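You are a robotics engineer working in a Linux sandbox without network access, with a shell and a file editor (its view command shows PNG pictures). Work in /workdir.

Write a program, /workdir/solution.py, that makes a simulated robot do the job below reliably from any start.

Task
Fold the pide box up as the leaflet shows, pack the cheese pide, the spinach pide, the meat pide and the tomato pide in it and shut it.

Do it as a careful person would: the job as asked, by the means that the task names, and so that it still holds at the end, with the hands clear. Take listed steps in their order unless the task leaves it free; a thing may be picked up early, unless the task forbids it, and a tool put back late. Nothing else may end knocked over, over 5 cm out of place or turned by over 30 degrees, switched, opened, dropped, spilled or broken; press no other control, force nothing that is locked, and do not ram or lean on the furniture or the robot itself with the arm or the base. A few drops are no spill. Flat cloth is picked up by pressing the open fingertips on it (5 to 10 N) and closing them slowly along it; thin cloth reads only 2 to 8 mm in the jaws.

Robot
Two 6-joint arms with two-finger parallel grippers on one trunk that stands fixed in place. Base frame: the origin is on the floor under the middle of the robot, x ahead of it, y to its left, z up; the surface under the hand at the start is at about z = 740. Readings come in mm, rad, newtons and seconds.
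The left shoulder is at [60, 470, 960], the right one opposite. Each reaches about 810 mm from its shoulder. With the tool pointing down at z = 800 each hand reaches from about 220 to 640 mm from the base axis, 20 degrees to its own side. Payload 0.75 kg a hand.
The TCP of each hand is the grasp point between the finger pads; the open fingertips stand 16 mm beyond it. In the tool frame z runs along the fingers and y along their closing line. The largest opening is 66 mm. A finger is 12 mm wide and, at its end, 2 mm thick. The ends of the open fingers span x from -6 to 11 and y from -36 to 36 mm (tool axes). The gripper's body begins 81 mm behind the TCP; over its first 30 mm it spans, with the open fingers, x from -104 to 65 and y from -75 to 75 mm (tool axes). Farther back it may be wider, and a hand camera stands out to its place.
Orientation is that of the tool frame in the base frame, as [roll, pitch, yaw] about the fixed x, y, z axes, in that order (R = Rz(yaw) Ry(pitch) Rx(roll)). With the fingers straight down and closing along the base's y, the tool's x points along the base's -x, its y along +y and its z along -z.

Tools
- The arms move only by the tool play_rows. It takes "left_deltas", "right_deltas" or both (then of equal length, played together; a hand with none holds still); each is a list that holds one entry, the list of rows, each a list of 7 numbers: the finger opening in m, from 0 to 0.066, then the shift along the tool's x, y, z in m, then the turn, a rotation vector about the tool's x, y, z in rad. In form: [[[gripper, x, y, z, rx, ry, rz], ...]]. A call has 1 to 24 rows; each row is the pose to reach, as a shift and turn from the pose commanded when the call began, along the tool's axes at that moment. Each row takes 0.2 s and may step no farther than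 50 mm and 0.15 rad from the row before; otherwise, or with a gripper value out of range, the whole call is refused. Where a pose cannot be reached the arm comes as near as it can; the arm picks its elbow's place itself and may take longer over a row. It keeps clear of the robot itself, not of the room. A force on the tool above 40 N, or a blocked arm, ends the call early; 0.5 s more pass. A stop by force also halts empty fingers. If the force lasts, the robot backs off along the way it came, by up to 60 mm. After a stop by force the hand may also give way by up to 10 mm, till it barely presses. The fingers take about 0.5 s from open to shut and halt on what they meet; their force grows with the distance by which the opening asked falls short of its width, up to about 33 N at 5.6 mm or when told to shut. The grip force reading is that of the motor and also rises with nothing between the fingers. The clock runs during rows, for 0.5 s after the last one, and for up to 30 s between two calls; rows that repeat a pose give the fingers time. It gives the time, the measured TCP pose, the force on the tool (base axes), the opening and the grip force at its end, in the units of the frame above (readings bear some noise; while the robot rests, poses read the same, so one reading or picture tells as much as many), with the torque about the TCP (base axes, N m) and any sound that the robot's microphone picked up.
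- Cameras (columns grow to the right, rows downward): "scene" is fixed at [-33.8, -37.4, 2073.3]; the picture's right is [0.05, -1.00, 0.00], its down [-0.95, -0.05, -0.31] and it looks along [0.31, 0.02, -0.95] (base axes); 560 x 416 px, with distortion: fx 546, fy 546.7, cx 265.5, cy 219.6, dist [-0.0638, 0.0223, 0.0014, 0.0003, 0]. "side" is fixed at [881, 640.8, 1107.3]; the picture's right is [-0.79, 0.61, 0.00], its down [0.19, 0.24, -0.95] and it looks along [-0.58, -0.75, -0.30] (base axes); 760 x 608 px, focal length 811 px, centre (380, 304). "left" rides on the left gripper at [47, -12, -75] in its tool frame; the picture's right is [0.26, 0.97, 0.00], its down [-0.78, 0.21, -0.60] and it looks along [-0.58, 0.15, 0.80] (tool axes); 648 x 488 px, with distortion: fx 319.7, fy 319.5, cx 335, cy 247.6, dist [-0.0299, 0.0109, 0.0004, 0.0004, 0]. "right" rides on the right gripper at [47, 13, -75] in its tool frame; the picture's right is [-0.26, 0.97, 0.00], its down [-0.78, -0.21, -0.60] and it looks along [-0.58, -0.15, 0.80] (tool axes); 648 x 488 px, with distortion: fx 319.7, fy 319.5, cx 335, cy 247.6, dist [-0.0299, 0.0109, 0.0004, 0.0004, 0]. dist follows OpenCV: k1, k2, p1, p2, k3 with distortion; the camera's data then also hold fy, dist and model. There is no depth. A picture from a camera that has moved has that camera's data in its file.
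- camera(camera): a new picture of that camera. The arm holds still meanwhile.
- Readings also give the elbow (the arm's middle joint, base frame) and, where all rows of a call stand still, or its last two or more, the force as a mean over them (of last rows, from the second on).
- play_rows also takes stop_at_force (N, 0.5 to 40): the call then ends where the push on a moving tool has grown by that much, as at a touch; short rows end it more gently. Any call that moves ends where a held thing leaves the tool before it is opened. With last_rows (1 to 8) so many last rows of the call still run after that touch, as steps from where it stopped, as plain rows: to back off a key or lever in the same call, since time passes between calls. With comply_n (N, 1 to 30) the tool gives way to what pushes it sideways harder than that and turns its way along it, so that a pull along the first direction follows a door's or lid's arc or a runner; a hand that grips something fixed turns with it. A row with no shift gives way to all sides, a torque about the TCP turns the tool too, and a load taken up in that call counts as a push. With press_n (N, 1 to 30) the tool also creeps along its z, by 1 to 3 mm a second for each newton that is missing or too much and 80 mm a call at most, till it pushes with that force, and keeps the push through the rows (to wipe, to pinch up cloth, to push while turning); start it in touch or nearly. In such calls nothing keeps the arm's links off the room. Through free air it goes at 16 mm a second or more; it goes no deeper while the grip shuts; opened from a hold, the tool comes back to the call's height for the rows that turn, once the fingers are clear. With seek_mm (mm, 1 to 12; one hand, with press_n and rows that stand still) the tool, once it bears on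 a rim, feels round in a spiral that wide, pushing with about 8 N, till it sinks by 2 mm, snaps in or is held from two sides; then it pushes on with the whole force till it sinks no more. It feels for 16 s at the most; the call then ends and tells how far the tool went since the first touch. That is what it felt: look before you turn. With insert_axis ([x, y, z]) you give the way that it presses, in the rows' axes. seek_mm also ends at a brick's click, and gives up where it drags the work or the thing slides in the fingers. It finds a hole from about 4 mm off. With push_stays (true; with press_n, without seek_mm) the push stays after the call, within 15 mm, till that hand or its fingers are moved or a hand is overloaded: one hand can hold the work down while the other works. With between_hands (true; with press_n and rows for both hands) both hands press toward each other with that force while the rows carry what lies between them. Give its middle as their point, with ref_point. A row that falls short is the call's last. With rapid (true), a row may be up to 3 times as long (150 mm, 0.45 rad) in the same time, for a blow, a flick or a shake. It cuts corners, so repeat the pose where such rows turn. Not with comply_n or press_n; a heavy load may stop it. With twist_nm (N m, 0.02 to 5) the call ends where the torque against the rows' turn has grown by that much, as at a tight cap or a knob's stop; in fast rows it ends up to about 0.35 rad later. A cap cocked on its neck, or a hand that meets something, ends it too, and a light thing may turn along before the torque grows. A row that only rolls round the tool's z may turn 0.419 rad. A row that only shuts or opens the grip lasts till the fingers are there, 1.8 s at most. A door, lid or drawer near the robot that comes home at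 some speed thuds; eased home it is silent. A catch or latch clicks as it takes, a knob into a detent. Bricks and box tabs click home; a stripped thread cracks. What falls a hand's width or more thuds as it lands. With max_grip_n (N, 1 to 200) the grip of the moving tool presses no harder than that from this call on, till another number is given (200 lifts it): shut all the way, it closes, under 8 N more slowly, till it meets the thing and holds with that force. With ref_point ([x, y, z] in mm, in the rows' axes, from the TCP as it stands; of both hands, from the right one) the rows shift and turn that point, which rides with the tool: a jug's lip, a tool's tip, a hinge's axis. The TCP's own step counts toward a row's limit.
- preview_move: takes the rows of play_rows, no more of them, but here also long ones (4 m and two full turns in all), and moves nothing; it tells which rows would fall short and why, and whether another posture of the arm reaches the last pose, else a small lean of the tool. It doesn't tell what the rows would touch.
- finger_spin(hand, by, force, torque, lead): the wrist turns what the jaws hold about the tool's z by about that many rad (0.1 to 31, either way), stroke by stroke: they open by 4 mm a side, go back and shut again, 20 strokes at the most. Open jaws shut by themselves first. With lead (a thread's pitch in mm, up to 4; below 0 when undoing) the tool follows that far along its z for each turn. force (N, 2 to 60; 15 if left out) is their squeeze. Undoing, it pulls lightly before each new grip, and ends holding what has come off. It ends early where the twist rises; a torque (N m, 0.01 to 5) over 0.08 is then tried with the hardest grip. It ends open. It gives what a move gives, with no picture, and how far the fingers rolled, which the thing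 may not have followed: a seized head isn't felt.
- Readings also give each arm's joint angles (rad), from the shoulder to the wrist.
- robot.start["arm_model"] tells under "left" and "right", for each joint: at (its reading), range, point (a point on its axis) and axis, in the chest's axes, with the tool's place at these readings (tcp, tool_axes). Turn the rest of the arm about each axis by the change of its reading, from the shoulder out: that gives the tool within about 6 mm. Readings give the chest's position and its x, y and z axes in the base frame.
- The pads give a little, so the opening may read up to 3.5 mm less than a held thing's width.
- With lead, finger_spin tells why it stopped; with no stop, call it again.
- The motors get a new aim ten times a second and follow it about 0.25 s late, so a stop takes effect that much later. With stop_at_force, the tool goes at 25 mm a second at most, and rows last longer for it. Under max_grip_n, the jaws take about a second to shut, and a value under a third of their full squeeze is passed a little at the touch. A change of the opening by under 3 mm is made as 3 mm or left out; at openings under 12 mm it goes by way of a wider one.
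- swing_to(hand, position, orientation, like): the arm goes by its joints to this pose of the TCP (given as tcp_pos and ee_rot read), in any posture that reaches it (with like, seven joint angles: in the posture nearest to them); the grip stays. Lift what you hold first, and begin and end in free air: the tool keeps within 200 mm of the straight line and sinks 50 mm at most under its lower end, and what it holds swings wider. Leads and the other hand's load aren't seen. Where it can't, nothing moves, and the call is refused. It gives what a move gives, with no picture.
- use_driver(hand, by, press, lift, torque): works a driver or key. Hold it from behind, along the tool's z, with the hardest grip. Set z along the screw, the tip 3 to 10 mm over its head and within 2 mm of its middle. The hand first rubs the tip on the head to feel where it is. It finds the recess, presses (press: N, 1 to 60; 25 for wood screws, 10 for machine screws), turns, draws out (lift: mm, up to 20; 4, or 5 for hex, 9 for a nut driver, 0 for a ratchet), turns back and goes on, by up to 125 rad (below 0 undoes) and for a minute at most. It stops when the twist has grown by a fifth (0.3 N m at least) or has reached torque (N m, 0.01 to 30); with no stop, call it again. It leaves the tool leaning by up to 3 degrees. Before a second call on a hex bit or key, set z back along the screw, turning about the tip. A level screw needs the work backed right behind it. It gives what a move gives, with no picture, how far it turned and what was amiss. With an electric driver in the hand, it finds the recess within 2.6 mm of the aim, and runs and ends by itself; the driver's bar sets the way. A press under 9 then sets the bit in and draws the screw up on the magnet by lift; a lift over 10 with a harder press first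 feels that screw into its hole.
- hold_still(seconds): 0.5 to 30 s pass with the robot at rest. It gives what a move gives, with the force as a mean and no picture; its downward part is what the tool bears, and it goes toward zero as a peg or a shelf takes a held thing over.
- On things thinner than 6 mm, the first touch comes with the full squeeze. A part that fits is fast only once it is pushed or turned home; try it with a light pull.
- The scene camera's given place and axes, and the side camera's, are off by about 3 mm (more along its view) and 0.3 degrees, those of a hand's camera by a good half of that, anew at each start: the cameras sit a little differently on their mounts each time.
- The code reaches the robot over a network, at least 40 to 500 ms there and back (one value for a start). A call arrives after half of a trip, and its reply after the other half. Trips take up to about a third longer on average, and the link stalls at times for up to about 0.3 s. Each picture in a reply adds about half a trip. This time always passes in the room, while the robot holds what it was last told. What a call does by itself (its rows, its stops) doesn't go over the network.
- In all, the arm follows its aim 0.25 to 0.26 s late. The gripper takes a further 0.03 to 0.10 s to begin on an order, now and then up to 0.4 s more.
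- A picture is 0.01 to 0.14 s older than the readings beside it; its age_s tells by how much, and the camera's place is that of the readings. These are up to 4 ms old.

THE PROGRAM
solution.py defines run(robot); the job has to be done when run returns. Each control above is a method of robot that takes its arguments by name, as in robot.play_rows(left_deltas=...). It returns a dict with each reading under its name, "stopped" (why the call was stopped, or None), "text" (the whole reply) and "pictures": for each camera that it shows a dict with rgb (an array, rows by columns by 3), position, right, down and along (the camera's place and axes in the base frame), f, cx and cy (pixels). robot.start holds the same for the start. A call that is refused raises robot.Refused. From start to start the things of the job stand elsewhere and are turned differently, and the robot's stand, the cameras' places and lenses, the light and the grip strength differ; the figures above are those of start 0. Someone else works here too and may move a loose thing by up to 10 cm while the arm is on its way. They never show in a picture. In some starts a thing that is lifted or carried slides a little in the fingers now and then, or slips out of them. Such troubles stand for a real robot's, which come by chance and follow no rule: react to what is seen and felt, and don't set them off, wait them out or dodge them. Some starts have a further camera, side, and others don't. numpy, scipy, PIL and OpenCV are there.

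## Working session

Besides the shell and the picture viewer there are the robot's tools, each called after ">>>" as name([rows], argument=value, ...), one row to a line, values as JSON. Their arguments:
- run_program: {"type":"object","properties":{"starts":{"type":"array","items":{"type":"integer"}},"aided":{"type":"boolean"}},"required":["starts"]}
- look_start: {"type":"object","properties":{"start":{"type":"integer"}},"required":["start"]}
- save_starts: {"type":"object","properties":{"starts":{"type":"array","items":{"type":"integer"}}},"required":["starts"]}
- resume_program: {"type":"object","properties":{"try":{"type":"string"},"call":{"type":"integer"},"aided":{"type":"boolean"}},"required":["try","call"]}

Start 0 reads:
time_s: 0.0
left_tcp_pos: [337.1, 108.6, 1029.0]
left_ee_rot: [3.131, -0.007, 3.14]
left_wrist_force: [-0.7, 0.2, -0.4]
left_torque: [0.0, 0.01, 0.03]
left_finger_gap: 66.0
left_grasp_force: 0.1
left_joint angles: [0.916, 0.347, 0.0, 1.201, 0.0, 1.607, 0.913]
left_elbow: [156.0, 344.8, 1221.9]
right_tcp_pos: [263.5, -121.6, 1069.0]
right_ee_rot: [-3.133, -0.005, -3.14]
right_wrist_force: [0.8, -0.2, 0.3]
right_torque: [0.04, -0.03, 0.04]
right_finger_gap: 66.0
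right_grasp_force: 0.0
right_joint angles: [1.042, 0.159, 0.0, 1.339, 0.0, 1.655, 1.04]
right_elbow: [114.1, -378.1, 1246.9]
chest position: [-0.0, -0.0, 960.1]
chest axes: [[1.0, 0.0, 0.0], [0.0, 1.0, 0.0], [0.0, 0.0, 1.0]]
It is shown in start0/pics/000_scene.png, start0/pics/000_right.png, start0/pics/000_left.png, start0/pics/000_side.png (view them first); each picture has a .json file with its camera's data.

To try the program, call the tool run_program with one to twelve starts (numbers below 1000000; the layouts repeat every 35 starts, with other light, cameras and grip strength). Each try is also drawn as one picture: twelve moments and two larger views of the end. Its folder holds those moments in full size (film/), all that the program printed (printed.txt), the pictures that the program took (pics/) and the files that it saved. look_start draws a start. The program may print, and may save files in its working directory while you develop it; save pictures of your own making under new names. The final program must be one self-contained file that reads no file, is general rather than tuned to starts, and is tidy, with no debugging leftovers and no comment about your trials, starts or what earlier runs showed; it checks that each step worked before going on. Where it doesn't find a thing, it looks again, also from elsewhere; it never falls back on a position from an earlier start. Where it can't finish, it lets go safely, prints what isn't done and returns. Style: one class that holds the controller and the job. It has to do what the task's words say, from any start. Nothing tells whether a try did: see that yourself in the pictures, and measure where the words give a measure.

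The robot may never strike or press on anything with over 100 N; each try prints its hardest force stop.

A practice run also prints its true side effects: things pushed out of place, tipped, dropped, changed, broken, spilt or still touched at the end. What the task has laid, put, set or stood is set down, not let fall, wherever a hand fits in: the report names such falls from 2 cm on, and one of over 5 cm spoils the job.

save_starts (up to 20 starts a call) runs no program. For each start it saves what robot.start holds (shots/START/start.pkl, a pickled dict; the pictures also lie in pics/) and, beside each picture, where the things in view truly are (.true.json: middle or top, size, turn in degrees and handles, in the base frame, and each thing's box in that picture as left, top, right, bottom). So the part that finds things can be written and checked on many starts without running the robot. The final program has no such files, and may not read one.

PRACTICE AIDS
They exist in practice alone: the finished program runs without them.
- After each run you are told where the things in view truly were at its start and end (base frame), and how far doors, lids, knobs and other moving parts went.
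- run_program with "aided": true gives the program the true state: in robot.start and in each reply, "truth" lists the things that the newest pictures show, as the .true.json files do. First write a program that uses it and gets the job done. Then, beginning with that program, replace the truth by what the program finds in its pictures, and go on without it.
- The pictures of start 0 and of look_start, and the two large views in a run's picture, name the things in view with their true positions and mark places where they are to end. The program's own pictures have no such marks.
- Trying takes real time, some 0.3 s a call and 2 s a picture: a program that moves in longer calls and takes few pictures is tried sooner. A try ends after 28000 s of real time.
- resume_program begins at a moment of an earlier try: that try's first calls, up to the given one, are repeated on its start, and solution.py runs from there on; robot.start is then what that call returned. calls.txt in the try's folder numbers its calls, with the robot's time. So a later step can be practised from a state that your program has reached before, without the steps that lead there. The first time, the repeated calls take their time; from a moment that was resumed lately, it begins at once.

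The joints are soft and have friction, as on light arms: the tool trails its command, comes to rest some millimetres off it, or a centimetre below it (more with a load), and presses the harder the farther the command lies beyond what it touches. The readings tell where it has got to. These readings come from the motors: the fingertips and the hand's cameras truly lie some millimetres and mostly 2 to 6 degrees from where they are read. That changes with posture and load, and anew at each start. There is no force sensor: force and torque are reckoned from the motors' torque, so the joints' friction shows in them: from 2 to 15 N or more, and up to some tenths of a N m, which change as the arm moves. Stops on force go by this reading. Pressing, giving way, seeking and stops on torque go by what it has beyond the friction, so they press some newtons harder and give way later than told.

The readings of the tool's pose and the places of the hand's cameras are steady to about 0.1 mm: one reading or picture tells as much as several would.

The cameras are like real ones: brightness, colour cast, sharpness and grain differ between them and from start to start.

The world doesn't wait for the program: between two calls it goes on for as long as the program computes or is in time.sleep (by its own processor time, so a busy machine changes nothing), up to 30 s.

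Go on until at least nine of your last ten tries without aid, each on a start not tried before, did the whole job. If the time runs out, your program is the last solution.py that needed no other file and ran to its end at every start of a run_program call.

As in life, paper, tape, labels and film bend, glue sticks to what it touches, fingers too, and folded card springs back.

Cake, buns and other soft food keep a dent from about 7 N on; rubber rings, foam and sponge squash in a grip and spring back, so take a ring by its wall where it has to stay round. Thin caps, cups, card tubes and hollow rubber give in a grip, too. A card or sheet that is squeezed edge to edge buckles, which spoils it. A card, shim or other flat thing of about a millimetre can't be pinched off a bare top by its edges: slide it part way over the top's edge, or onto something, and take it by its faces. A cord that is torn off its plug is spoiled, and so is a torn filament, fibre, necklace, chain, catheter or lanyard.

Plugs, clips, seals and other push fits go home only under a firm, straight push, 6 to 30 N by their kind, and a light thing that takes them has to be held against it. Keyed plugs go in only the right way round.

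```bash
cd /workdir; ls -laR . | head -50; cat start0/pics/*.json; nproc; free -g; python3 -c "import cv2, scipy, numpy; print(cv2.__version__, scipy.__version__, numpy.__version__)"; pip list 2>/dev/null
```

```text
.:
total 16
drwxr-xr-x  4 agent agent 4096 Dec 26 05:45 .
drwxr-xr-x 22 root  root  4096 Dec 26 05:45 ..
drwxr-xr-x  2 agent agent 4096 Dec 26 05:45 pics
drwxr-xr-x  3 agent agent 4096 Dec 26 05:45 start0

./pics:
total 8
drwxr-xr-x 2 agent agent 4096 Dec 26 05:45 .
drwxr-xr-x 4 agent agent 4096 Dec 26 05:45 ..

./start0:
total 12
drwxr-xr-x 3 agent agent 4096 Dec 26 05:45 .
drwxr-xr-x 4 agent agent 4096 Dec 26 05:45 ..
drwxr-xr-x 2 agent agent 4096 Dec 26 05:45 pics

./start0/pics:
total 1860
drwxr-xr-x 2 agent agent   4096 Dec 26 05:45 .
drwxr-xr-x 3 agent agent   4096 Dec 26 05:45 ..
-rw-r--r-- 1 agent agent    272 Jan  1  1970 000_left.json
-rw-r--r-- 1 agent agent 367135 Jan  1  1970 000_left.png
-rw-r--r-- 1 agent agent    276 Jan  1  1970 000_right.json
-rw-r--r-- 1 agent agent 504893 Jan  1  1970 000_right.png
-rw-r--r-- 1 agent agent    274 Jan  1  1970 000_scene.json
-rw-r--r-- 1 agent agent 377605 Jan  1  1970 000_scene.png
-rw-r--r-- 1 agent agent    196 Jan  1  1970 000_side.json
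-rw-r--r-- 1 agent agent 622151 Jan  1  1970 000_side.png
{"position": [290.1, 95.4, 1104.6], "right": [-0.2536, 0.9673, 0.0117], "down": [0.7804, 0.1975, 0.5933], "along": [0.5715, 0.1596, -0.8049], "f": 319.7, "cx": 335.0, "cy": 247.6, "fy": 319.5, "dist": [-0.0299, 0.0109, 0.0004, 0.0004, 0], "model": "radial", "age_s": 0.09}{"position": [217.0, -107.9, 1145.3], "right": [0.255, 0.9669, -0.0102], "down": [0.7791, -0.1992, 0.5943], "along": [0.5726, -0.1595, -0.8042], "f": 319.7, "cx": 335.0, "cy": 247.6, "fy": 319.5, "dist": [-0.0299, 0.0109, 0.0004, 0.0004, 0], "model": "radial", "age_s": 0.094}{"position": [-33.8, -37.4, 2073.3], "right": [0.0545, -0.9985, 0.0], "down": [-0.9507, -0.0519, -0.3058], "along": [0.3054, 0.0167, -0.9521], "f": 546.0, "cx": 265.5, "cy": 219.6, "fy": 546.7, "dist": [-0.0638, 0.0223, 0.0014, 0.0003, 0], "model": "radial", "age_s": 0.108}{"position": [881.0, 640.8, 1107.3], "right": [-0.7912, 0.6115, 0.0], "down": [0.1858, 0.2404, -0.9527], "along": [-0.5826, -0.7539, -0.3038], "f": 810.6, "cx": 380.0, "cy": 304.0, "age_s": 0.101}2
               total        used        free      shared  buff/cache   available
Mem:               3           0           3           0           0           3
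Swap:              0           0           0
4.12.0 1.16.1 2.3.5
```

View /workdir/start0/pics/000_scene.png

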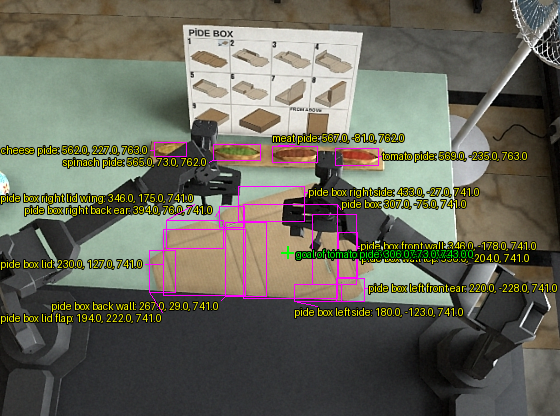

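View /workdir/start0/pics/000_side.png

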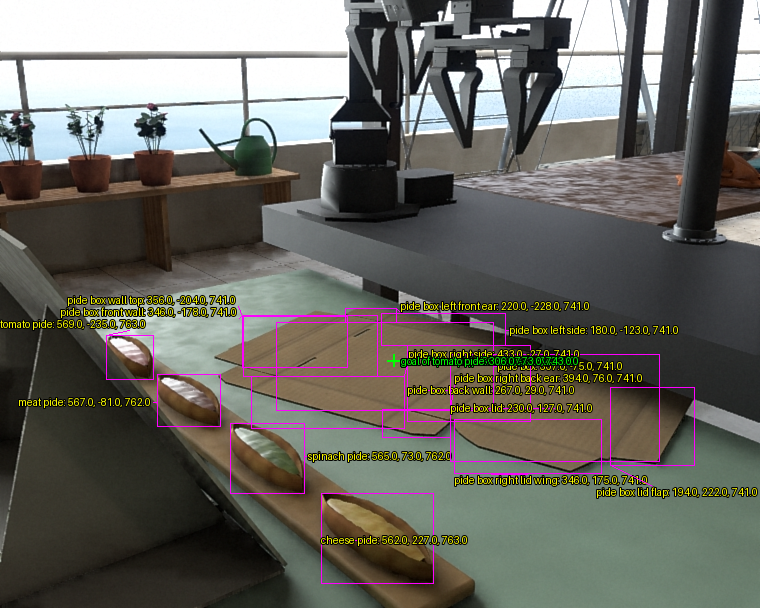

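View /workdir/start0/pics/000_left.png

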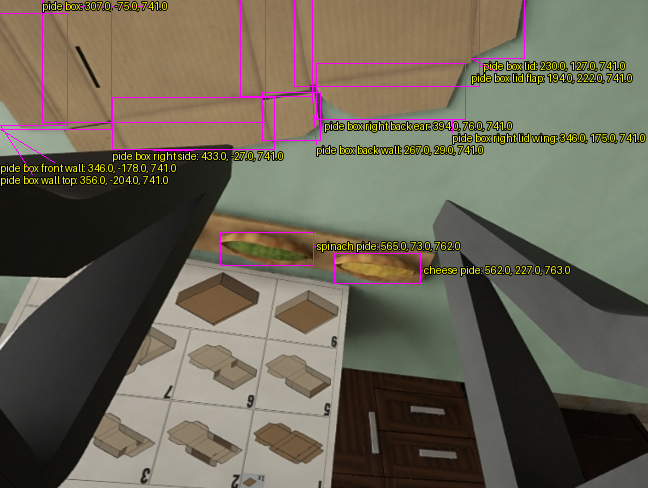

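View /workdir/start0/pics/000_right.png

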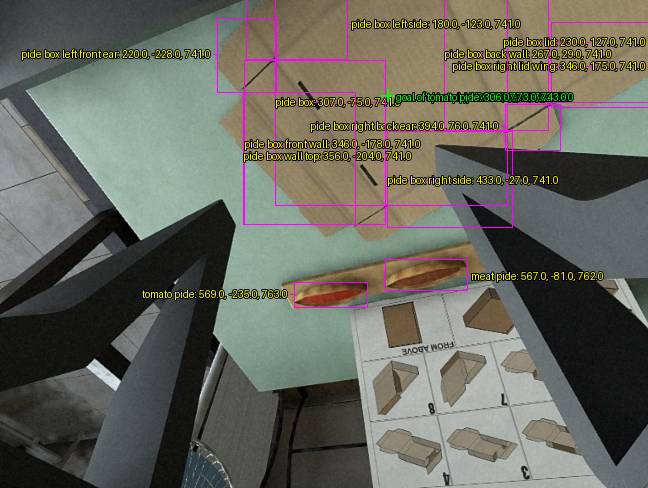

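>>> save_starts(starts=[0,1,2,3,4,5,6,7,8,9,10,11,12,13,14,15,16,17,18,19])

```text
shots/0: start.pkl, pics/000_scene.true.json, pics/000_right.true.json, pics/000_left.true.json, pics/000_side.true.json
shots/1: start.pkl, pics/000_scene.true.json, pics/000_right.true.json, pics/000_left.true.json, pics/000_side.true.json
shots/2: start.pkl, pics/000_scene.true.json, pics/000_right.true.json, pics/000_left.true.json, pics/000_side.true.json
shots/3: start.pkl, pics/000_scene.true.json, pics/000_right.true.json, pics/000_left.true.json, pics/000_side.true.json
shots/4: start.pkl, pics/000_scene.true.json, pics/000_right.true.json, pics/000_left.true.json, pics/000_side.true.json
shots/5: start.pkl, pics/000_scene.true.json, pics/000_right.true.json, pics/000_left.true.json, pics/000_side.true.json
shots/6: start.pkl, pics/000_scene.true.json, pics/000_right.true.json, pics/000_left.true.json, pics/000_side.true.json
shots/7: start.pkl, pics/000_scene.true.json, pics/000_right.true.json, pics/000_left.true.json, pics/000_side.true.json
shots/8: start.pkl, pics/000_scene.true.json, pics/000_right.true.json, pics/000_left.true.json, pics/000_side.true.json
shots/9: start.pkl, pics/000_scene.true.json, pics/000_right.true.json, pics/000_left.true.json, pics/000_side.true.json
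shots/10: start.pkl, pics/000_scene.true.json, pics/000_right.true.json, pics/000_left.true.json, pics/000_side.true.json
shots/11: start.pkl, pics/000_scene.true.json, pics/000_right.true.json, pics/000_left.true.json, pics/000_side.true.json
shots/12: start.pkl, pics/000_scene.true.json, pics/000_right.true.json, pics/000_left.true.json, pics/000_side.true.json
shots/13: start.pkl, pics/000_scene.true.json, pics/000_right.true.json, pics/000_left.true.json, pics/000_side.true.json
shots/14: start.pkl, pics/000_scene.true.json, pics/000_right.true.json, pics/000_left.true.json, pics/000_side.true.json
shots/15: start.pkl, pics/000_scene.true.json, pics/000_right.true.json, pics/000_left.true.json, pics/000_side.true.json
shots/16: start.pkl, pics/000_scene.true.json, pics/000_right.true.json, pics/000_left.true.json, pics/000_side.true.json
shots/17: start.pkl, pics/000_scene.true.json, pics/000_right.true.json, pics/000_left.true.json, pics/000_side.true.json
shots/18: start.pkl, pics/000_scene.true.json, pics/000_right.true.json, pics/000_left.true.json, pics/000_side.true.json
shots/19: start.pkl, pics/000_scene.true.json, pics/000_right.true.json, pics/000_left.true.json, pics/000_side.true.json
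```

>>> save_starts(starts=[20,21,22,23,24,25,26,27,28,29,30,31,32,33,34,35,36,70])

```text
shots/20: start.pkl, pics/000_scene.true.json, pics/000_right.true.json, pics/000_left.true.json, pics/000_side.true.json
shots/21: start.pkl, pics/000_scene.true.json, pics/000_right.true.json, pics/000_left.true.json, pics/000_side.true.json
shots/22: start.pkl, pics/000_scene.true.json, pics/000_right.true.json, pics/000_left.true.json, pics/000_side.true.json
shots/23: start.pkl, pics/000_scene.true.json, pics/000_right.true.json, pics/000_left.true.json, pics/000_side.true.json
shots/24: start.pkl, pics/000_scene.true.json, pics/000_right.true.json, pics/000_left.true.json, pics/000_side.true.json
shots/25: start.pkl, pics/000_scene.true.json, pics/000_right.true.json, pics/000_left.true.json, pics/000_side.true.json
shots/26: start.pkl, pics/000_scene.true.json, pics/000_right.true.json, pics/000_left.true.json, pics/000_side.true.json
shots/27: start.pkl, pics/000_scene.true.json, pics/000_right.true.json, pics/000_left.true.json, pics/000_side.true.json
shots/28: start.pkl, pics/000_scene.true.json, pics/000_right.true.json, pics/000_left.true.json, pics/000_side.true.json
shots/29: start.pkl, pics/000_scene.true.json, pics/000_right.true.json, pics/000_left.true.json, pics/000_side.true.json
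shots/30: start.pkl, pics/000_scene.true.json, pics/000_right.true.json, pics/000_left.true.json, pics/000_side.true.json
shots/31: start.pkl, pics/000_scene.true.json, pics/000_right.true.json, pics/000_left.true.json, pics/000_side.true.json
shots/32: start.pkl, pics/000_scene.true.json, pics/000_right.true.json, pics/000_left.true.json, pics/000_side.true.json
shots/33: start.pkl, pics/000_scene.true.json, pics/000_right.true.json, pics/000_left.true.json, pics/000_side.true.json
shots/34: start.pkl, pics/000_scene.true.json, pics/000_right.true.json, pics/000_left.true.json, pics/000_side.true.json
shots/35: start.pkl, pics/000_scene.true.json, pics/000_right.true.json, pics/000_left.true.json, pics/000_side.true.json
shots/36: start.pkl, pics/000_scene.true.json, pics/000_right.true.json, pics/000_left.true.json, pics/000_side.true.json
shots/70: start.pkl, pics/000_scene.true.json, pics/000_right.true.json, pics/000_left.true.json, pics/000_side.true.json
```

```bash
cd /workdir; ls shots/0 shots/0/pics; cat shots/0/pics/000_scene.true.json; python3 -c "
import pickle
d=pickle.load(open('shots/0/start.pkl','rb'))
for k,v in d.items():
    if k=='pictures':
        for c,p in v.items(): print(c,{a:(b.shape if a=='rgb' else b) for a,b in p.items()})
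    else: print(k,':',v)
"
```

```text
shots/0:
pics
start.pkl

shots/0/pics:
000_left.json
000_left.png
000_left.true.json
000_right.json
000_right.png
000_right.true.json
000_scene.json
000_scene.png
000_scene.true.json
000_side.json
000_side.png
000_side.true.json
{"time_s": 0.0, "things": [{"name": "pide box", "centre": [307.0, -75.0, 741.0], "size": [223.0, 173.0, 3.0], "yaw": 21.0, "tilt": 0, "foot_top_z": [740.0, 743.0], "box": [243, 204, 337, 298]}, {"name": "cheese pide", "centre": [562.0, 227.0, 763.0], "size": [124.0, 42.0, 22.0], "yaw": -86.0, "tilt": 0, "foot_top_z": [752.0, 774.0], "box": [154, 142, 186, 156]}, {"name": "pide box inside", "top": [306.0, -73.0, 743.0], "size": [196.0, 136.0], "yaw": 21.0}, {"name": "spinach pide", "centre": [565.0, 73.0, 762.0], "size": [124.0, 42.0, 21.0], "yaw": -91.0, "tilt": 0, "foot_top_z": [752.0, 773.0], "box": [213, 144, 260, 160]}, {"name": "meat pide", "centre": [567.0, -81.0, 762.0], "size": [124.0, 42.0, 21.0], "yaw": -87.0, "tilt": 0, "foot_top_z": [752.0, 773.0], "box": [272, 146, 317, 162]}, {"name": "tomato pide", "centre": [569.0, -235.0, 763.0], "size": [124.0, 42.0, 21.0], "yaw": -92.0, "tilt": 0, "foot_top_z": [752.0, 773.0], "box": [335, 148, 378, 165]}, {"name": "pide box right back ear", "centre": [394.0, 76.0, 741.0], "handles": [[383.0, 94.0, 741.0]], "moves": "turns", "axis": [0.93, 0.36, 0.0], "pivot": [404.0, 51.0, 741.0], "now": 0.0, "shut_open": [90.0, 0.0], "box": [219, 206, 244, 227]}, {"name": "pide box right lid wing", "centre": [346.0, 175.0, 741.0], "handles": [[355.0, 190.0, 741.0]], "moves": "turns", "axis": [0.36, -0.93, 0.0], "pivot": [330.0, 165.0, 741.0], "now": 0.0, "shut_open": [90.0, 0.0], "box": [166, 220, 223, 248]}, {"name": "pide box back wall", "centre": [267.0, 29.0, 741.0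], "moves": "turns", "axis": [0.93, 0.36, 0.0], "pivot": [276.0, 6.0, 741.0], "now": -0.0, "shut_open": [90.0, 0.0], "box": [225, 222, 266, 296]}, {"name": "pide box lid", "centre": [230.0, 127.0, 741.0], "moves": "turns", "axis": [0.93, 0.36, 0.0], "pivot": [259.0, 51.0, 741.0], "now": -0.0, "shut_open": [90.0, 0.0], "box": [163, 229, 245, 295]}, {"name": "pide box right side", "centre": [433.0, -27.0, 741.0], "moves": "turns", "axis": [0.36, -0.93, 0.0], "pivot": [411.0, -35.0, 741.0], "now": 0.0, "shut_open": [90.0, 0.0], "box": [238, 186, 304, 221]}, {"name": "pide box left side", "centre": [180.0, -123.0, 741.0], "moves": "turns", "axis": [-0.36, 0.93, 0.0], "pivot": [202.0, -114.0, 741.0], "now": 0.0, "shut_open": [90.0, 0.0], "box": [294, 284, 341, 301]}, {"name": "pide box front wall", "centre": [346.0, -178.0, 741.0], "moves": "turns", "axis": [-0.93, -0.36, 0.0], "pivot": [337.0, -156.0, 741.0], "now": -0.0, "shut_open": [90.0, 0.0], "box": [312, 214, 356, 284]}, {"name": "pide box lid flap", "centre": [194.0, 222.0, 741.0], "handles": [[189.0, 233.0, 741.0]], "moves": "turns", "axis": [0.93, 0.36, 0.0], "pivot": [201.0, 203.0, 741.0], "now": 0.0, "shut_open": [90.0, 0.0], "box": [149, 250, 175, 292]}, {"name": "pide box left front ear", "centre": [220.0, -228.0, 741.0], "handles": [[237.0, -246.0, 741.0]], "moves": "turns", "axis": [-0.93, -0.36, 0.0], "pivot": [209.0, -201.0, 741.0], "now": -0.0, "shut_open": [90.0, 0.0], "box": [336, 278, 364, 301]}, {"name": "pide box wall top", "centre": [356.0, -204.0, 741.0], "moves": "turns", "axis": [-0.93, -0.36, 0.0], "pivot": [354.0, -201.0, 741.0], "now": -0.0, "shut_open": [90.0, 0.0], "box": [338, 232, 357, 277]}]}stopped : None
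text : time_s: 0.0
left_tcp_pos: [337.1, 108.6, 1029.0]
left_ee_rot: [3.131, -0.007, 3.14]
left_wrist_force: [-0.7, 0.2, -0.4]
left_torque: [0.0, 0.01, 0.03]
left_finger_gap: 66.0
left_grasp_force: 0.1
left_joint angles: [0.916, 0.347, 0.0, 1.201, 0.0, 1.607, 0.913]
left_elbow: [156.0, 344.8, 1221.9]
right_tcp_pos: [263.5, -121.6, 1069.0]
right_ee_rot: [-3.133, -0.005, -3.14]
right_wrist_force: [0.8, -0.2, 0.3]
right_torque: [0.04, -0.03, 0.04]
right_finger_gap: 66.0
right_grasp_force: 0.0
right_joint angles: [1.042, 0.159, 0.0, 1.339, 0.0, 1.655, 1.04]
right_elbow: [114.1, -378.1, 1246.9]
chest position: [-0.0, -0.0, 960.1]
chest axes: [[1.0, 0.0, 0.0], [0.0, 1.0, 0.0], [0.0, 0.0, 1.0]]
time_s : 0.0
left_tcp_pos : [337.1, 108.6, 1029.0]
left_ee_rot : [3.131, -0.007, 3.14]
left_wrist_force : [-0.7, 0.2, -0.4]
left_torque : [0.0, 0.01, 0.03]
left_finger_gap : 66.0
left_grasp_force : 0.1
left_joint angles : [0.916, 0.347, 0.0, 1.201, 0.0, 1.607, 0.913]
left_elbow : [156.0, 344.8, 1221.9]
right_tcp_pos : [263.5, -121.6, 1069.0]
right_ee_rot : [-3.133, -0.005, -3.14]
right_wrist_force : [0.8, -0.2, 0.3]
right_torque : [0.04, -0.03, 0.04]
right_finger_gap : 66.0
right_grasp_force : 0.0
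right_joint angles : [1.042, 0.159, 0.0, 1.339, 0.0, 1.655, 1.04]
right_elbow : [114.1, -378.1, 1246.9]
chest position : [-0.0, -0.0, 960.1]
chest axes : [[1.0, 0.0, 0.0], [0.0, 1.0, 0.0], [0.0, 0.0, 1.0]]
scene {'position': array([ -33.8,  -37.4, 2073.3]), 'right': array([ 0.0545, -0.9985,  0.    ]), 'down': array([-0.9507, -0.0519, -0.3058]), 'along': array([ 0.3054,  0.0167, -0.9521]), 'f': 546.0, 'cx': 265.5, 'cy': 219.6, 'fy': 546.7, 'dist': array([-0.0638,  0.0223,  0.0014,  0.0003,  0.    ]), 'model': 'radial', 'age_s': 0.108, 'rgb': (416, 560, 3)}
right {'position': array([ 217. , -107.9, 1145.3]), 'right': array([ 0.255 ,  0.9669, -0.0102]), 'down': array([ 0.7791, -0.1992,  0.5943]), 'along': array([ 0.5726, -0.1595, -0.8042]), 'f': 319.7, 'cx': 335.0, 'cy': 247.6, 'fy': 319.5, 'dist': array([-0.0299,  0.0109,  0.0004,  0.0004,  0.    ]), 'model': 'radial', 'age_s': 0.094, 'rgb': (488, 648, 3)}
left {'position': array([ 290.1,   95.4, 1104.6]), 'right': array([-0.2536,  0.9673,  0.0117]), 'down': array([0.7804, 0.1975, 0.5933]), 'along': array([ 0.5715,  0.1596, -0.8049]), 'f': 319.7, 'cx': 335.0, 'cy': 247.6, 'fy': 319.5, 'dist': array([-0.0299,  0.0109,  0.0004,  0.0004,  0.    ]), 'model': 'radial', 'age_s': 0.09, 'rgb': (488, 648, 3)}
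side {'position': array([ 881. ,  640.8, 1107.3]), 'right': array([-0.7912,  0.6115,  0.    ]), 'down': array([ 0.1858,  0.2404, -0.9527]), 'along': array([-0.5826, -0.7539, -0.3038]), 'f': 810.6, 'cx': 380.0, 'cy': 304.0, 'age_s': 0.101, 'rgb': (608, 760, 3)}
arm_model : {'left': {'at': [0.91647, 0.34715, 0.0, 1.20026, 0.00035, 1.60675, 0.91351], 'range': [[-3.05433, 3.05433], [-1.81514, 1.22173], [0.0, 0.0], [0.03491, 3.10669], [-3.05433, 3.05433], [-1.8326, 2.19911], [-3.05433, 3.05433]], 'point': [[60.0, 470.0, -48.0], [60.0, 470.0, 0.0], [60.0, 470.0, 0.0], [156.2, 344.6, 261.8], [277.9, 185.9, 266.5], [338.8, 106.6, 268.8], [337.9, 107.6, 164.1]], 'axis': [[0.0, 0.0, -1.0], [0.7935, 0.6086, 0.0], [0.0, 0.0, 0.0], [0.7935, 0.6086, 0.0], [-0.6085, 0.7932, -0.0233], [0.7935, 0.6086, -0.0003], [0.0079, -0.0098, 0.9999]], 'slides': [False, False, False, False, False, False, False], 'tcp': [337.2, 108.6, 69.1], 'tool_axes': [[-1.0, 0.0021, 0.0071], [0.0021, 1.0, 0.0098], [-0.0071, 0.0098, -0.9999]]}, 'right': {'at': [1.04196, 0.159, 0.0, 1.33832, 0.0007, 1.65527, 1.04004], 'range': [[-3.05433, 3.05433], [-1.81514, 1.22173], [0.0, 0.0], [0.03491, 3.10669], [-3.05433, 3.05433], [-1.8326, 2.19911], [-3.05433, 3.05433]], 'point': [[60.0, -470.0, -48.1], [60.0, -470.0, 0.0], [60.0, -470.0, 0.0], [113.6, -378.2, 286.8], [214.3, -206.0, 301.4], [264.6, -119.9, 308.8], [263.9, -120.8, 204.0]], 'axis': [[0.0, 0.0, 1.0], [-0.8634, 0.5045, 0.0], [0.0, 0.0, 0.0], [-0.8634, 0.5045, 0.0], [0.5031, 0.8611, 0.0733], [-0.8634, 0.5044, 0.0007], [-0.0063, -0.0093, -0.9999]], 'slides': [False, False, False, False, False, False, False], 'tcp': [263.4, -121.7, 109.0], 'tool_axes': [[-1.0, -0.0012, 0.0055], [-0.0013, 1.0, -0.0093], [-0.0055, -0.0093, -0.9999]]}}
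```

```bash
cd /workdir; cat > /tmp/a.py <<'E'
import json,pickle,numpy as np
for s in list(range(37))+[70]:
    T={}
    for c in ['scene','left','right','side']:
        try:
            for t in json.load(open(f'shots/{s}/pics/000_{c}.true.json'))['things']: T[t['name']]=t
        except Exception as e: print('no',c)
    d=pickle.load(open(f'shots/{s}/start.pkl','rb'))
    b=T['pide box']
    print(s,b['centre'],b['size'],b['yaw'],T['pide box inside']['size'],'|',[(n[:2],T[n]['centre'],T[n]['size'][:2],T[n]['yaw']) for n in T if n.endswith(' pide')], d['chest position'], 'side' in d)
E
python3 /tmp/a.py
```

```text
0 [307.0, -75.0, 741.0] [223.0, 173.0, 3.0] 21.0 [196.0, 136.0] | [('ch', [562.0, 227.0, 763.0], [124.0, 42.0], -86.0), ('sp', [565.0, 73.0, 762.0], [124.0, 42.0], -91.0), ('me', [567.0, -81.0, 762.0], [124.0, 42.0], -87.0), ('to', [569.0, -235.0, 763.0], [124.0, 42.0], -92.0)] [-0.0, -0.0, 960.1] False
1 [287.0, 98.0, 741.0] [223.0, 173.0, 3.0] 13.0 [196.0, 136.0] | [('ch', [512.0, 235.0, 763.0], [124.0, 42.0], -86.0), ('sp', [515.0, 81.0, 762.0], [124.0, 42.0], -91.0), ('me', [517.0, -73.0, 762.0], [124.0, 42.0], -87.0), ('to', [519.0, -227.0, 763.0], [124.0, 42.0], -92.0)] [-0.0, -0.1, 960.0] False
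2 [367.0, -123.0, 741.0] [223.0, 173.0, 3.0] 7.0 [196.0, 136.0] | [('ch', [640.0, 230.0, 763.0], [124.0, 42.0], -88.0), ('sp', [637.0, 76.0, 762.0], [124.0, 42.0], -93.0), ('me', [634.0, -78.0, 762.0], [124.0, 42.0], -89.0), ('to', [632.0, -232.0, 763.0], [124.0, 42.0], -94.0)] [0.0, -0.0, 959.9] False
3 [325.0, 60.0, 741.0] [223.0, 173.0, 3.0] 1.0 [196.0, 136.0] | [('ch', [545.0, 286.0, 763.0], [124.0, 42.0], -83.0), ('sp', [556.0, 132.0, 762.0], [124.0, 42.0], -88.0), ('me', [566.0, -21.0, 762.0], [124.0, 42.0], -84.0), ('to', [576.0, -175.0, 763.0], [124.0, 42.0], -89.0)] [0.0, 0.0, 960.0] False
4 [262.0, -35.0, 741.0] [223.0, 173.0, 3.0] -2.0 [196.0, 136.0] | [('ch', [522.0, 203.0, 763.0], [124.0, 42.0], -88.0), ('sp', [518.0, 49.0, 762.0], [124.0, 42.0], -93.0), ('me', [515.0, -105.0, 762.0], [124.0, 42.0], -89.0), ('to', [511.0, -259.0, 763.0], [124.0, 42.0], -94.0)] [0.2, -0.1, 960.0] False
5 [292.0, -11.0, 741.0] [223.0, 173.0, 3.0] -13.0 [196.0, 136.0] | [('ch', [537.0, 264.0, 763.0], [124.0, 42.0], -87.0), ('sp', [536.0, 110.0, 762.0], [124.0, 42.0], -92.0), ('me', [535.0, -44.0, 762.0], [124.0, 42.0], -88.0), ('to', [534.0, -197.0, 763.0], [124.0, 42.0], -93.0)] [-0.0, 0.0, 960.0] False
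6 [383.0, -133.0, 741.0] [223.0, 173.0, 3.0] 22.0 [196.0, 136.0] | [('ch', [588.0, 212.0, 763.0], [124.0, 42.0], -83.0), ('sp', [600.0, 58.0, 762.0], [124.0, 42.0], -88.0), ('me', [612.0, -96.0, 762.0], [124.0, 42.0], -84.0), ('to', [624.0, -249.0, 763.0], [124.0, 42.0], -89.0)] [0.0, -0.2, 960.0] False
7 [297.0, -1.0, 741.0] [223.0, 173.0, 3.0] 11.0 [196.0, 136.0] | [('ch', [517.0, 278.0, 763.0], [124.0, 42.0], -87.0), ('sp', [517.0, 124.0, 762.0], [124.0, 42.0], -92.0), ('me', [518.0, -30.0, 762.0], [124.0, 42.0], -88.0), ('to', [518.0, -184.0, 763.0], [124.0, 42.0], -93.0)] [-0.1, 0.1, 960.2] False
8 [324.0, -119.0, 741.0] [223.0, 173.0, 3.0] 16.0 [196.0, 136.0] | [('ch', [562.0, 244.0, 763.0], [124.0, 42.0], -85.0), ('sp', [568.0, 90.0, 762.0], [124.0, 42.0], -90.0), ('me', [575.0, -64.0, 762.0], [124.0, 42.0], -86.0), ('to', [581.0, -218.0, 763.0], [124.0, 42.0], -91.0)] [-0.1, 0.0, 960.0] False
9 [331.0, -30.0, 741.0] [223.0, 173.0, 3.0] 15.0 [196.0, 136.0] | [('ch', [574.0, 198.0, 763.0], [124.0, 42.0], -87.0), ('sp', [575.0, 44.0, 762.0], [124.0, 42.0], -92.0), ('me', [576.0, -110.0, 762.0], [124.0, 42.0], -88.0), ('to', [577.0, -264.0, 763.0], [124.0, 42.0], -93.0)] [0.1, 0.0, 960.2] False
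10 [263.0, -67.0, 741.0] [223.0, 173.0, 3.0] -14.0 [196.0, 136.0] | [('ch', [528.0, 271.0, 763.0], [124.0, 42.0], -90.0), ('sp', [521.0, 117.0, 762.0], [124.0, 42.0], -95.0), ('me', [514.0, -37.0, 762.0], [124.0, 42.0], -91.0), ('to', [507.0, -191.0, 763.0], [124.0, 42.0], -96.0)] [0.0, -0.2, 960.0] False
11 [301.0, -54.0, 741.0] [223.0, 173.0, 3.0] 16.0 [196.0, 136.0] | [('ch', [529.0, 235.0, 763.0], [124.0, 42.0], -87.0), ('sp', [530.0, 81.0, 762.0], [124.0, 42.0], -92.0), ('me', [530.0, -73.0, 762.0], [124.0, 42.0], -88.0), ('to', [531.0, -227.0, 763.0], [124.0, 42.0], -93.0)] [-0.0, 0.0, 960.2] False
12 [311.0, 27.0, 741.0] [223.0, 173.0, 3.0] 30.0 [196.0, 136.0] | [('ch', [548.0, 225.0, 763.0], [124.0, 42.0], -84.0), ('sp', [556.0, 71.0, 762.0], [124.0, 42.0], -89.0), ('me', [563.0, -83.0, 762.0], [124.0, 42.0], -85.0), ('to', [571.0, -237.0, 763.0], [124.0, 42.0], -90.0)] [-0.1, -0.0, 960.0] False
13 [278.0, -167.0, 741.0] [223.0, 173.0, 3.0] -14.0 [196.0, 136.0] | [('ch', [522.0, 75.0, 763.0], [124.0, 42.0], -86.0), ('sp', [525.0, -79.0, 762.0], [124.0, 42.0], -91.0), ('me', [529.0, -233.0, 762.0], [124.0, 42.0], -87.0), ('to', [533.0, -387.0, 763.0], [124.0, 42.0], -92.0)] [-0.0, -0.0, 960.1] False
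14 [364.0, -15.0, 741.0] [223.0, 173.0, 3.0] 22.0 [196.0, 136.0] | [('ch', [626.0, 228.0, 763.0], [124.0, 42.0], -88.0), ('sp', [625.0, 74.0, 762.0], [124.0, 42.0], -93.0), ('me', [623.0, -80.0, 762.0], [124.0, 42.0], -89.0), ('to', [622.0, -234.0, 763.0], [124.0, 42.0], -94.0)] [0.0, 0.0, 960.0] False
15 [290.0, -111.0, 741.0] [223.0, 173.0, 3.0] -4.0 [196.0, 136.0] | [('ch', [525.0, 196.0, 763.0], [124.0, 42.0], -86.0), ('sp', [527.0, 42.0, 762.0], [124.0, 42.0], -91.0), ('me', [529.0, -112.0, 762.0], [124.0, 42.0], -87.0), ('to', [531.0, -266.0, 763.0], [124.0, 42.0], -92.0)] [-0.1, -0.1, 960.0] False
16 [366.0, 52.0, 741.0] [223.0, 173.0, 3.0] 32.0 [196.0, 136.0] | [('ch', [633.0, -234.0, 763.0], [124.0, 42.0], 94.0), ('sp', [632.0, -80.0, 762.0], [124.0, 42.0], 89.0), ('me', [630.0, 74.0, 762.0], [124.0, 42.0], 93.0), ('to', [629.0, 228.0, 763.0], [124.0, 42.0], 88.0)] [0.1, -0.1, 960.0] False
17 [343.0, -158.0, 741.0] [223.0, 173.0, 3.0] -12.0 [196.0, 136.0] | [('ch', [576.0, 172.0, 763.0], [124.0, 42.0], -88.0), ('sp', [574.0, 18.0, 762.0], [124.0, 42.0], -93.0), ('me', [573.0, -136.0, 762.0], [124.0, 42.0], -89.0), ('to', [572.0, -290.0, 763.0], [124.0, 42.0], -94.0)] [0.0, 0.0, 960.0] False
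18 [273.0, 7.0, 741.0] [223.0, 173.0, 3.0] -14.0 [196.0, 136.0] | [('ch', [516.0, 233.0, 763.0], [124.0, 42.0], -87.0), ('sp', [517.0, 79.0, 762.0], [124.0, 42.0], -92.0), ('me', [518.0, -75.0, 762.0], [124.0, 42.0], -88.0), ('to', [519.0, -229.0, 763.0], [124.0, 42.0], -93.0)] [0.0, -0.1, 960.0] False
19 [299.0, 39.0, 741.0] [223.0, 173.0, 3.0] 4.0 [196.0, 136.0] | [('ch', [561.0, -157.0, 763.0], [124.0, 42.0], 93.0), ('sp', [561.0, -3.0, 762.0], [124.0, 42.0], 88.0), ('me', [561.0, 151.0, 762.0], [124.0, 42.0], 92.0), ('to', [561.0, 305.0, 763.0], [124.0, 42.0], 87.0)] [-0.1, 0.0, 960.0] False
20 [374.0, -46.0, 742.0] [223.0, 173.0, 3.0] 9.0 [196.0, 136.0] | [('ch', [589.0, 211.0, 763.0], [124.0, 42.0], -88.0), ('sp', [585.0, 57.0, 762.0], [124.0, 42.0], -93.0), ('me', [581.0, -97.0, 762.0], [124.0, 42.0], -89.0), ('to', [577.0, -251.0, 763.0], [124.0, 42.0], -94.0)] [0.0, 0.1, 959.9] False
21 [359.0, -170.0, 741.0] [223.0, 173.0, 3.0] 3.0 [196.0, 136.0] | [('ch', [610.0, 103.0, 763.0], [124.0, 42.0], -84.0), ('sp', [617.0, -51.0, 762.0], [124.0, 42.0], -89.0), ('me', [623.0, -205.0, 762.0], [124.0, 42.0], -85.0), ('to', [630.0, -359.0, 763.0], [124.0, 42.0], -90.0)] [-0.1, -0.2, 960.1] False
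22 [367.0, -108.0, 741.0] [223.0, 173.0, 3.0] 9.0 [196.0, 136.0] | [('ch', [545.0, 296.0, 763.0], [124.0, 42.0], -83.0), ('sp', [555.0, 143.0, 762.0], [124.0, 42.0], -88.0), ('me', [566.0, -11.0, 762.0], [124.0, 42.0], -84.0), ('to', [576.0, -165.0, 763.0], [124.0, 42.0], -89.0)] [-0.0, 0.0, 959.9] False
23 [298.0, -56.0, 741.0] [223.0, 173.0, 3.0] -13.0 [196.0, 136.0] | [('ch', [557.0, 206.0, 763.0], [124.0, 42.0], -85.0), ('sp', [563.0, 52.0, 762.0], [124.0, 42.0], -90.0), ('me', [568.0, -102.0, 762.0], [124.0, 42.0], -86.0), ('to', [573.0, -256.0, 763.0], [124.0, 42.0], -91.0)] [-0.1, -0.0, 960.0] False
24 [287.0, 70.0, 741.0] [223.0, 173.0, 3.0] 30.0 [196.0, 136.0] | [('ch', [532.0, 99.0, 763.0], [124.0, 42.0], -92.0), ('sp', [518.0, -54.0, 762.0], [124.0, 42.0], -97.0), ('me', [504.0, -207.0, 762.0], [124.0, 42.0], -93.0), ('to', [489.0, -361.0, 763.0], [124.0, 42.0], -98.0)] [-0.1, 0.1, 960.0] False
25 [354.0, -22.0, 741.0] [223.0, 173.0, 3.0] 13.0 [196.0, 136.0] | [('ch', [562.0, -204.0, 763.0], [124.0, 42.0], 90.0), ('sp', [569.0, -50.0, 762.0], [124.0, 42.0], 85.0), ('me', [576.0, 103.0, 762.0], [124.0, 42.0], 89.0), ('to', [584.0, 257.0, 763.0], [124.0, 42.0], 84.0)] [0.1, -0.0, 959.9] False
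26 [335.0, 33.0, 741.0] [223.0, 173.0, 3.0] 6.0 [196.0, 136.0] | [('ch', [584.0, 247.0, 763.0], [124.0, 42.0], -88.0), ('sp', [583.0, 93.0, 762.0], [124.0, 42.0], -93.0), ('me', [581.0, -61.0, 762.0], [124.0, 42.0], -89.0), ('to', [579.0, -215.0, 763.0], [124.0, 42.0], -94.0)] [0.3, 0.0, 960.1] False
27 [317.0, -50.0, 741.0] [223.0, 173.0, 3.0] 9.0 [196.0, 136.0] | [('ch', [566.0, 306.0, 763.0], [124.0, 42.0], -85.0), ('sp', [570.0, 152.0, 762.0], [124.0, 42.0], -90.0), ('me', [574.0, -2.0, 762.0], [124.0, 42.0], -86.0), ('to', [578.0, -156.0, 763.0], [124.0, 42.0], -91.0)] [-0.0, 0.0, 959.9] False
28 [342.0, -70.0, 741.0] [223.0, 173.0, 3.0] 5.0 [196.0, 136.0] | [('ch', [567.0, 263.0, 763.0], [124.0, 42.0], -86.0), ('sp', [568.0, 109.0, 762.0], [124.0, 42.0], -91.0), ('me', [570.0, -45.0, 762.0], [124.0, 42.0], -87.0), ('to', [571.0, -199.0, 763.0], [124.0, 42.0], -92.0)] [0.1, -0.0, 960.0] False
29 [402.0, -2.0, 741.0] [223.0, 173.0, 3.0] 18.0 [196.0, 136.0] | [('ch', [594.0, 255.0, 763.0], [124.0, 42.0], -82.0), ('sp', [608.0, 102.0, 762.0], [124.0, 42.0], -87.0), ('me', [621.0, -52.0, 762.0], [124.0, 42.0], -83.0), ('to', [635.0, -205.0, 763.0], [124.0, 42.0], -88.0)] [-0.2, -0.0, 960.1] False
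30 [356.0, -85.0, 741.0] [223.0, 173.0, 3.0] 2.0 [196.0, 136.0] | [('ch', [593.0, 227.0, 763.0], [124.0, 42.0], -83.0), ('sp', [605.0, 74.0, 762.0], [124.0, 42.0], -88.0), ('me', [616.0, -80.0, 762.0], [124.0, 42.0], -84.0), ('to', [628.0, -234.0, 763.0], [124.0, 42.0], -89.0)] [-0.1, 0.0, 960.0] False
31 [305.0, -13.0, 741.0] [223.0, 173.0, 3.0] -15.0 [196.0, 136.0] | [('ch', [546.0, 346.0, 763.0], [124.0, 42.0], -83.0), ('sp', [555.0, 192.0, 762.0], [124.0, 42.0], -88.0), ('me', [565.0, 38.0, 762.0], [124.0, 42.0], -84.0), ('to', [574.0, -115.0, 763.0], [124.0, 42.0], -89.0)] [0.0, 0.1, 959.9] False
32 [299.0, 101.0, 741.0] [223.0, 173.0, 3.0] -6.0 [196.0, 136.0] | [('ch', [587.0, 307.0, 763.0], [124.0, 42.0], -88.0), ('sp', [585.0, 153.0, 762.0], [124.0, 42.0], -93.0), ('me', [583.0, -1.0, 762.0], [124.0, 42.0], -89.0), ('to', [580.0, -155.0, 763.0], [124.0, 42.0], -94.0)] [0.1, 0.0, 959.9] False
33 [288.0, -69.0, 741.0] [223.0, 173.0, 3.0] -5.0 [196.0, 136.0] | [('ch', [522.0, 158.0, 763.0], [124.0, 42.0], -89.0), ('sp', [518.0, 4.0, 762.0], [124.0, 42.0], -94.0), ('me', [514.0, -150.0, 762.0], [124.0, 42.0], -90.0), ('to', [510.0, -304.0, 763.0], [124.0, 42.0], -95.0)] [-0.1, 0.0, 960.1] False
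34 [346.0, 113.0, 741.0] [223.0, 173.0, 3.0] -13.0 [196.0, 136.0] | [('ch', [581.0, 267.0, 763.0], [124.0, 42.0], -90.0), ('sp', [573.0, 113.0, 762.0], [124.0, 42.0], -95.0), ('me', [565.0, -40.0, 762.0], [124.0, 42.0], -91.0), ('to', [557.0, -194.0, 763.0], [124.0, 42.0], -96.0)] [-0.1, -0.1, 960.2] False
35 [307.0, -75.0, 741.0] [223.0, 173.0, 3.0] 21.0 [196.0, 136.0] | [('ch', [562.0, 227.0, 763.0], [124.0, 42.0], -86.0), ('sp', [565.0, 73.0, 762.0], [124.0, 42.0], -91.0), ('me', [567.0, -81.0, 762.0], [124.0, 42.0], -87.0), ('to', [569.0, -235.0, 763.0], [124.0, 42.0], -92.0)] [-0.1, 0.0, 960.1] False
36 [287.0, 98.0, 741.0] [223.0, 173.0, 3.0] 13.0 [196.0, 136.0] | [('ch', [513.0, 234.0, 763.0], [124.0, 42.0], -86.0), ('sp', [515.0, 80.0, 762.0], [124.0, 42.0], -91.0), ('me', [517.0, -74.0, 762.0], [124.0, 42.0], -87.0), ('to', [519.0, -228.0, 763.0], [124.0, 42.0], -92.0)] [-0.0, 0.0, 960.0] False
70 [307.0, -75.0, 741.0] [223.0, 173.0, 3.0] 21.0 [196.0, 136.0] | [('ch', [562.0, 227.0, 763.0], [124.0, 42.0], -86.0), ('sp', [565.0, 73.0, 762.0], [124.0, 42.0], -91.0), ('me', [567.0, -81.0, 762.0], [124.0, 42.0], -87.0), ('to', [569.0, -235.0, 763.0], [124.0, 42.0], -92.0)] [-0.1, 0.0, 960.0] False
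```

```bash
cd /workdir; cat > /tmp/b.py <<'E'
from PIL import Image
ims=[Image.open(f'shots/{s}/pics/000_scene.png') for s in range(36)]
print([i.size for i in ims])
for k in range(3):
    M=Image.new('RGB',(560*4,416*3))
    for j in range(12):
        M.paste(ims[k*12+j].resize((560,416)),((j%4)*560,(j//4)*416))
    M.save(f'/tmp/m{k}.png')
E
python3 /tmp/b.py
```

```text
[(560, 416), (560, 416), (560, 416), (560, 416), (560, 416), (560, 416), (560, 416), (560, 416), (560, 416), (560, 416), (560, 416), (560, 416), (560, 416), (560, 416), (560, 416), (560, 416), (560, 416), (560, 416), (560, 416), (560, 416), (560, 416), (560, 416), (560, 416), (560, 416), (560, 416), (560, 416), (560, 416), (560, 416), (560, 416), (560, 416), (560, 416), (560, 416), (560, 416), (560, 416), (560, 416), (560, 416)]
```

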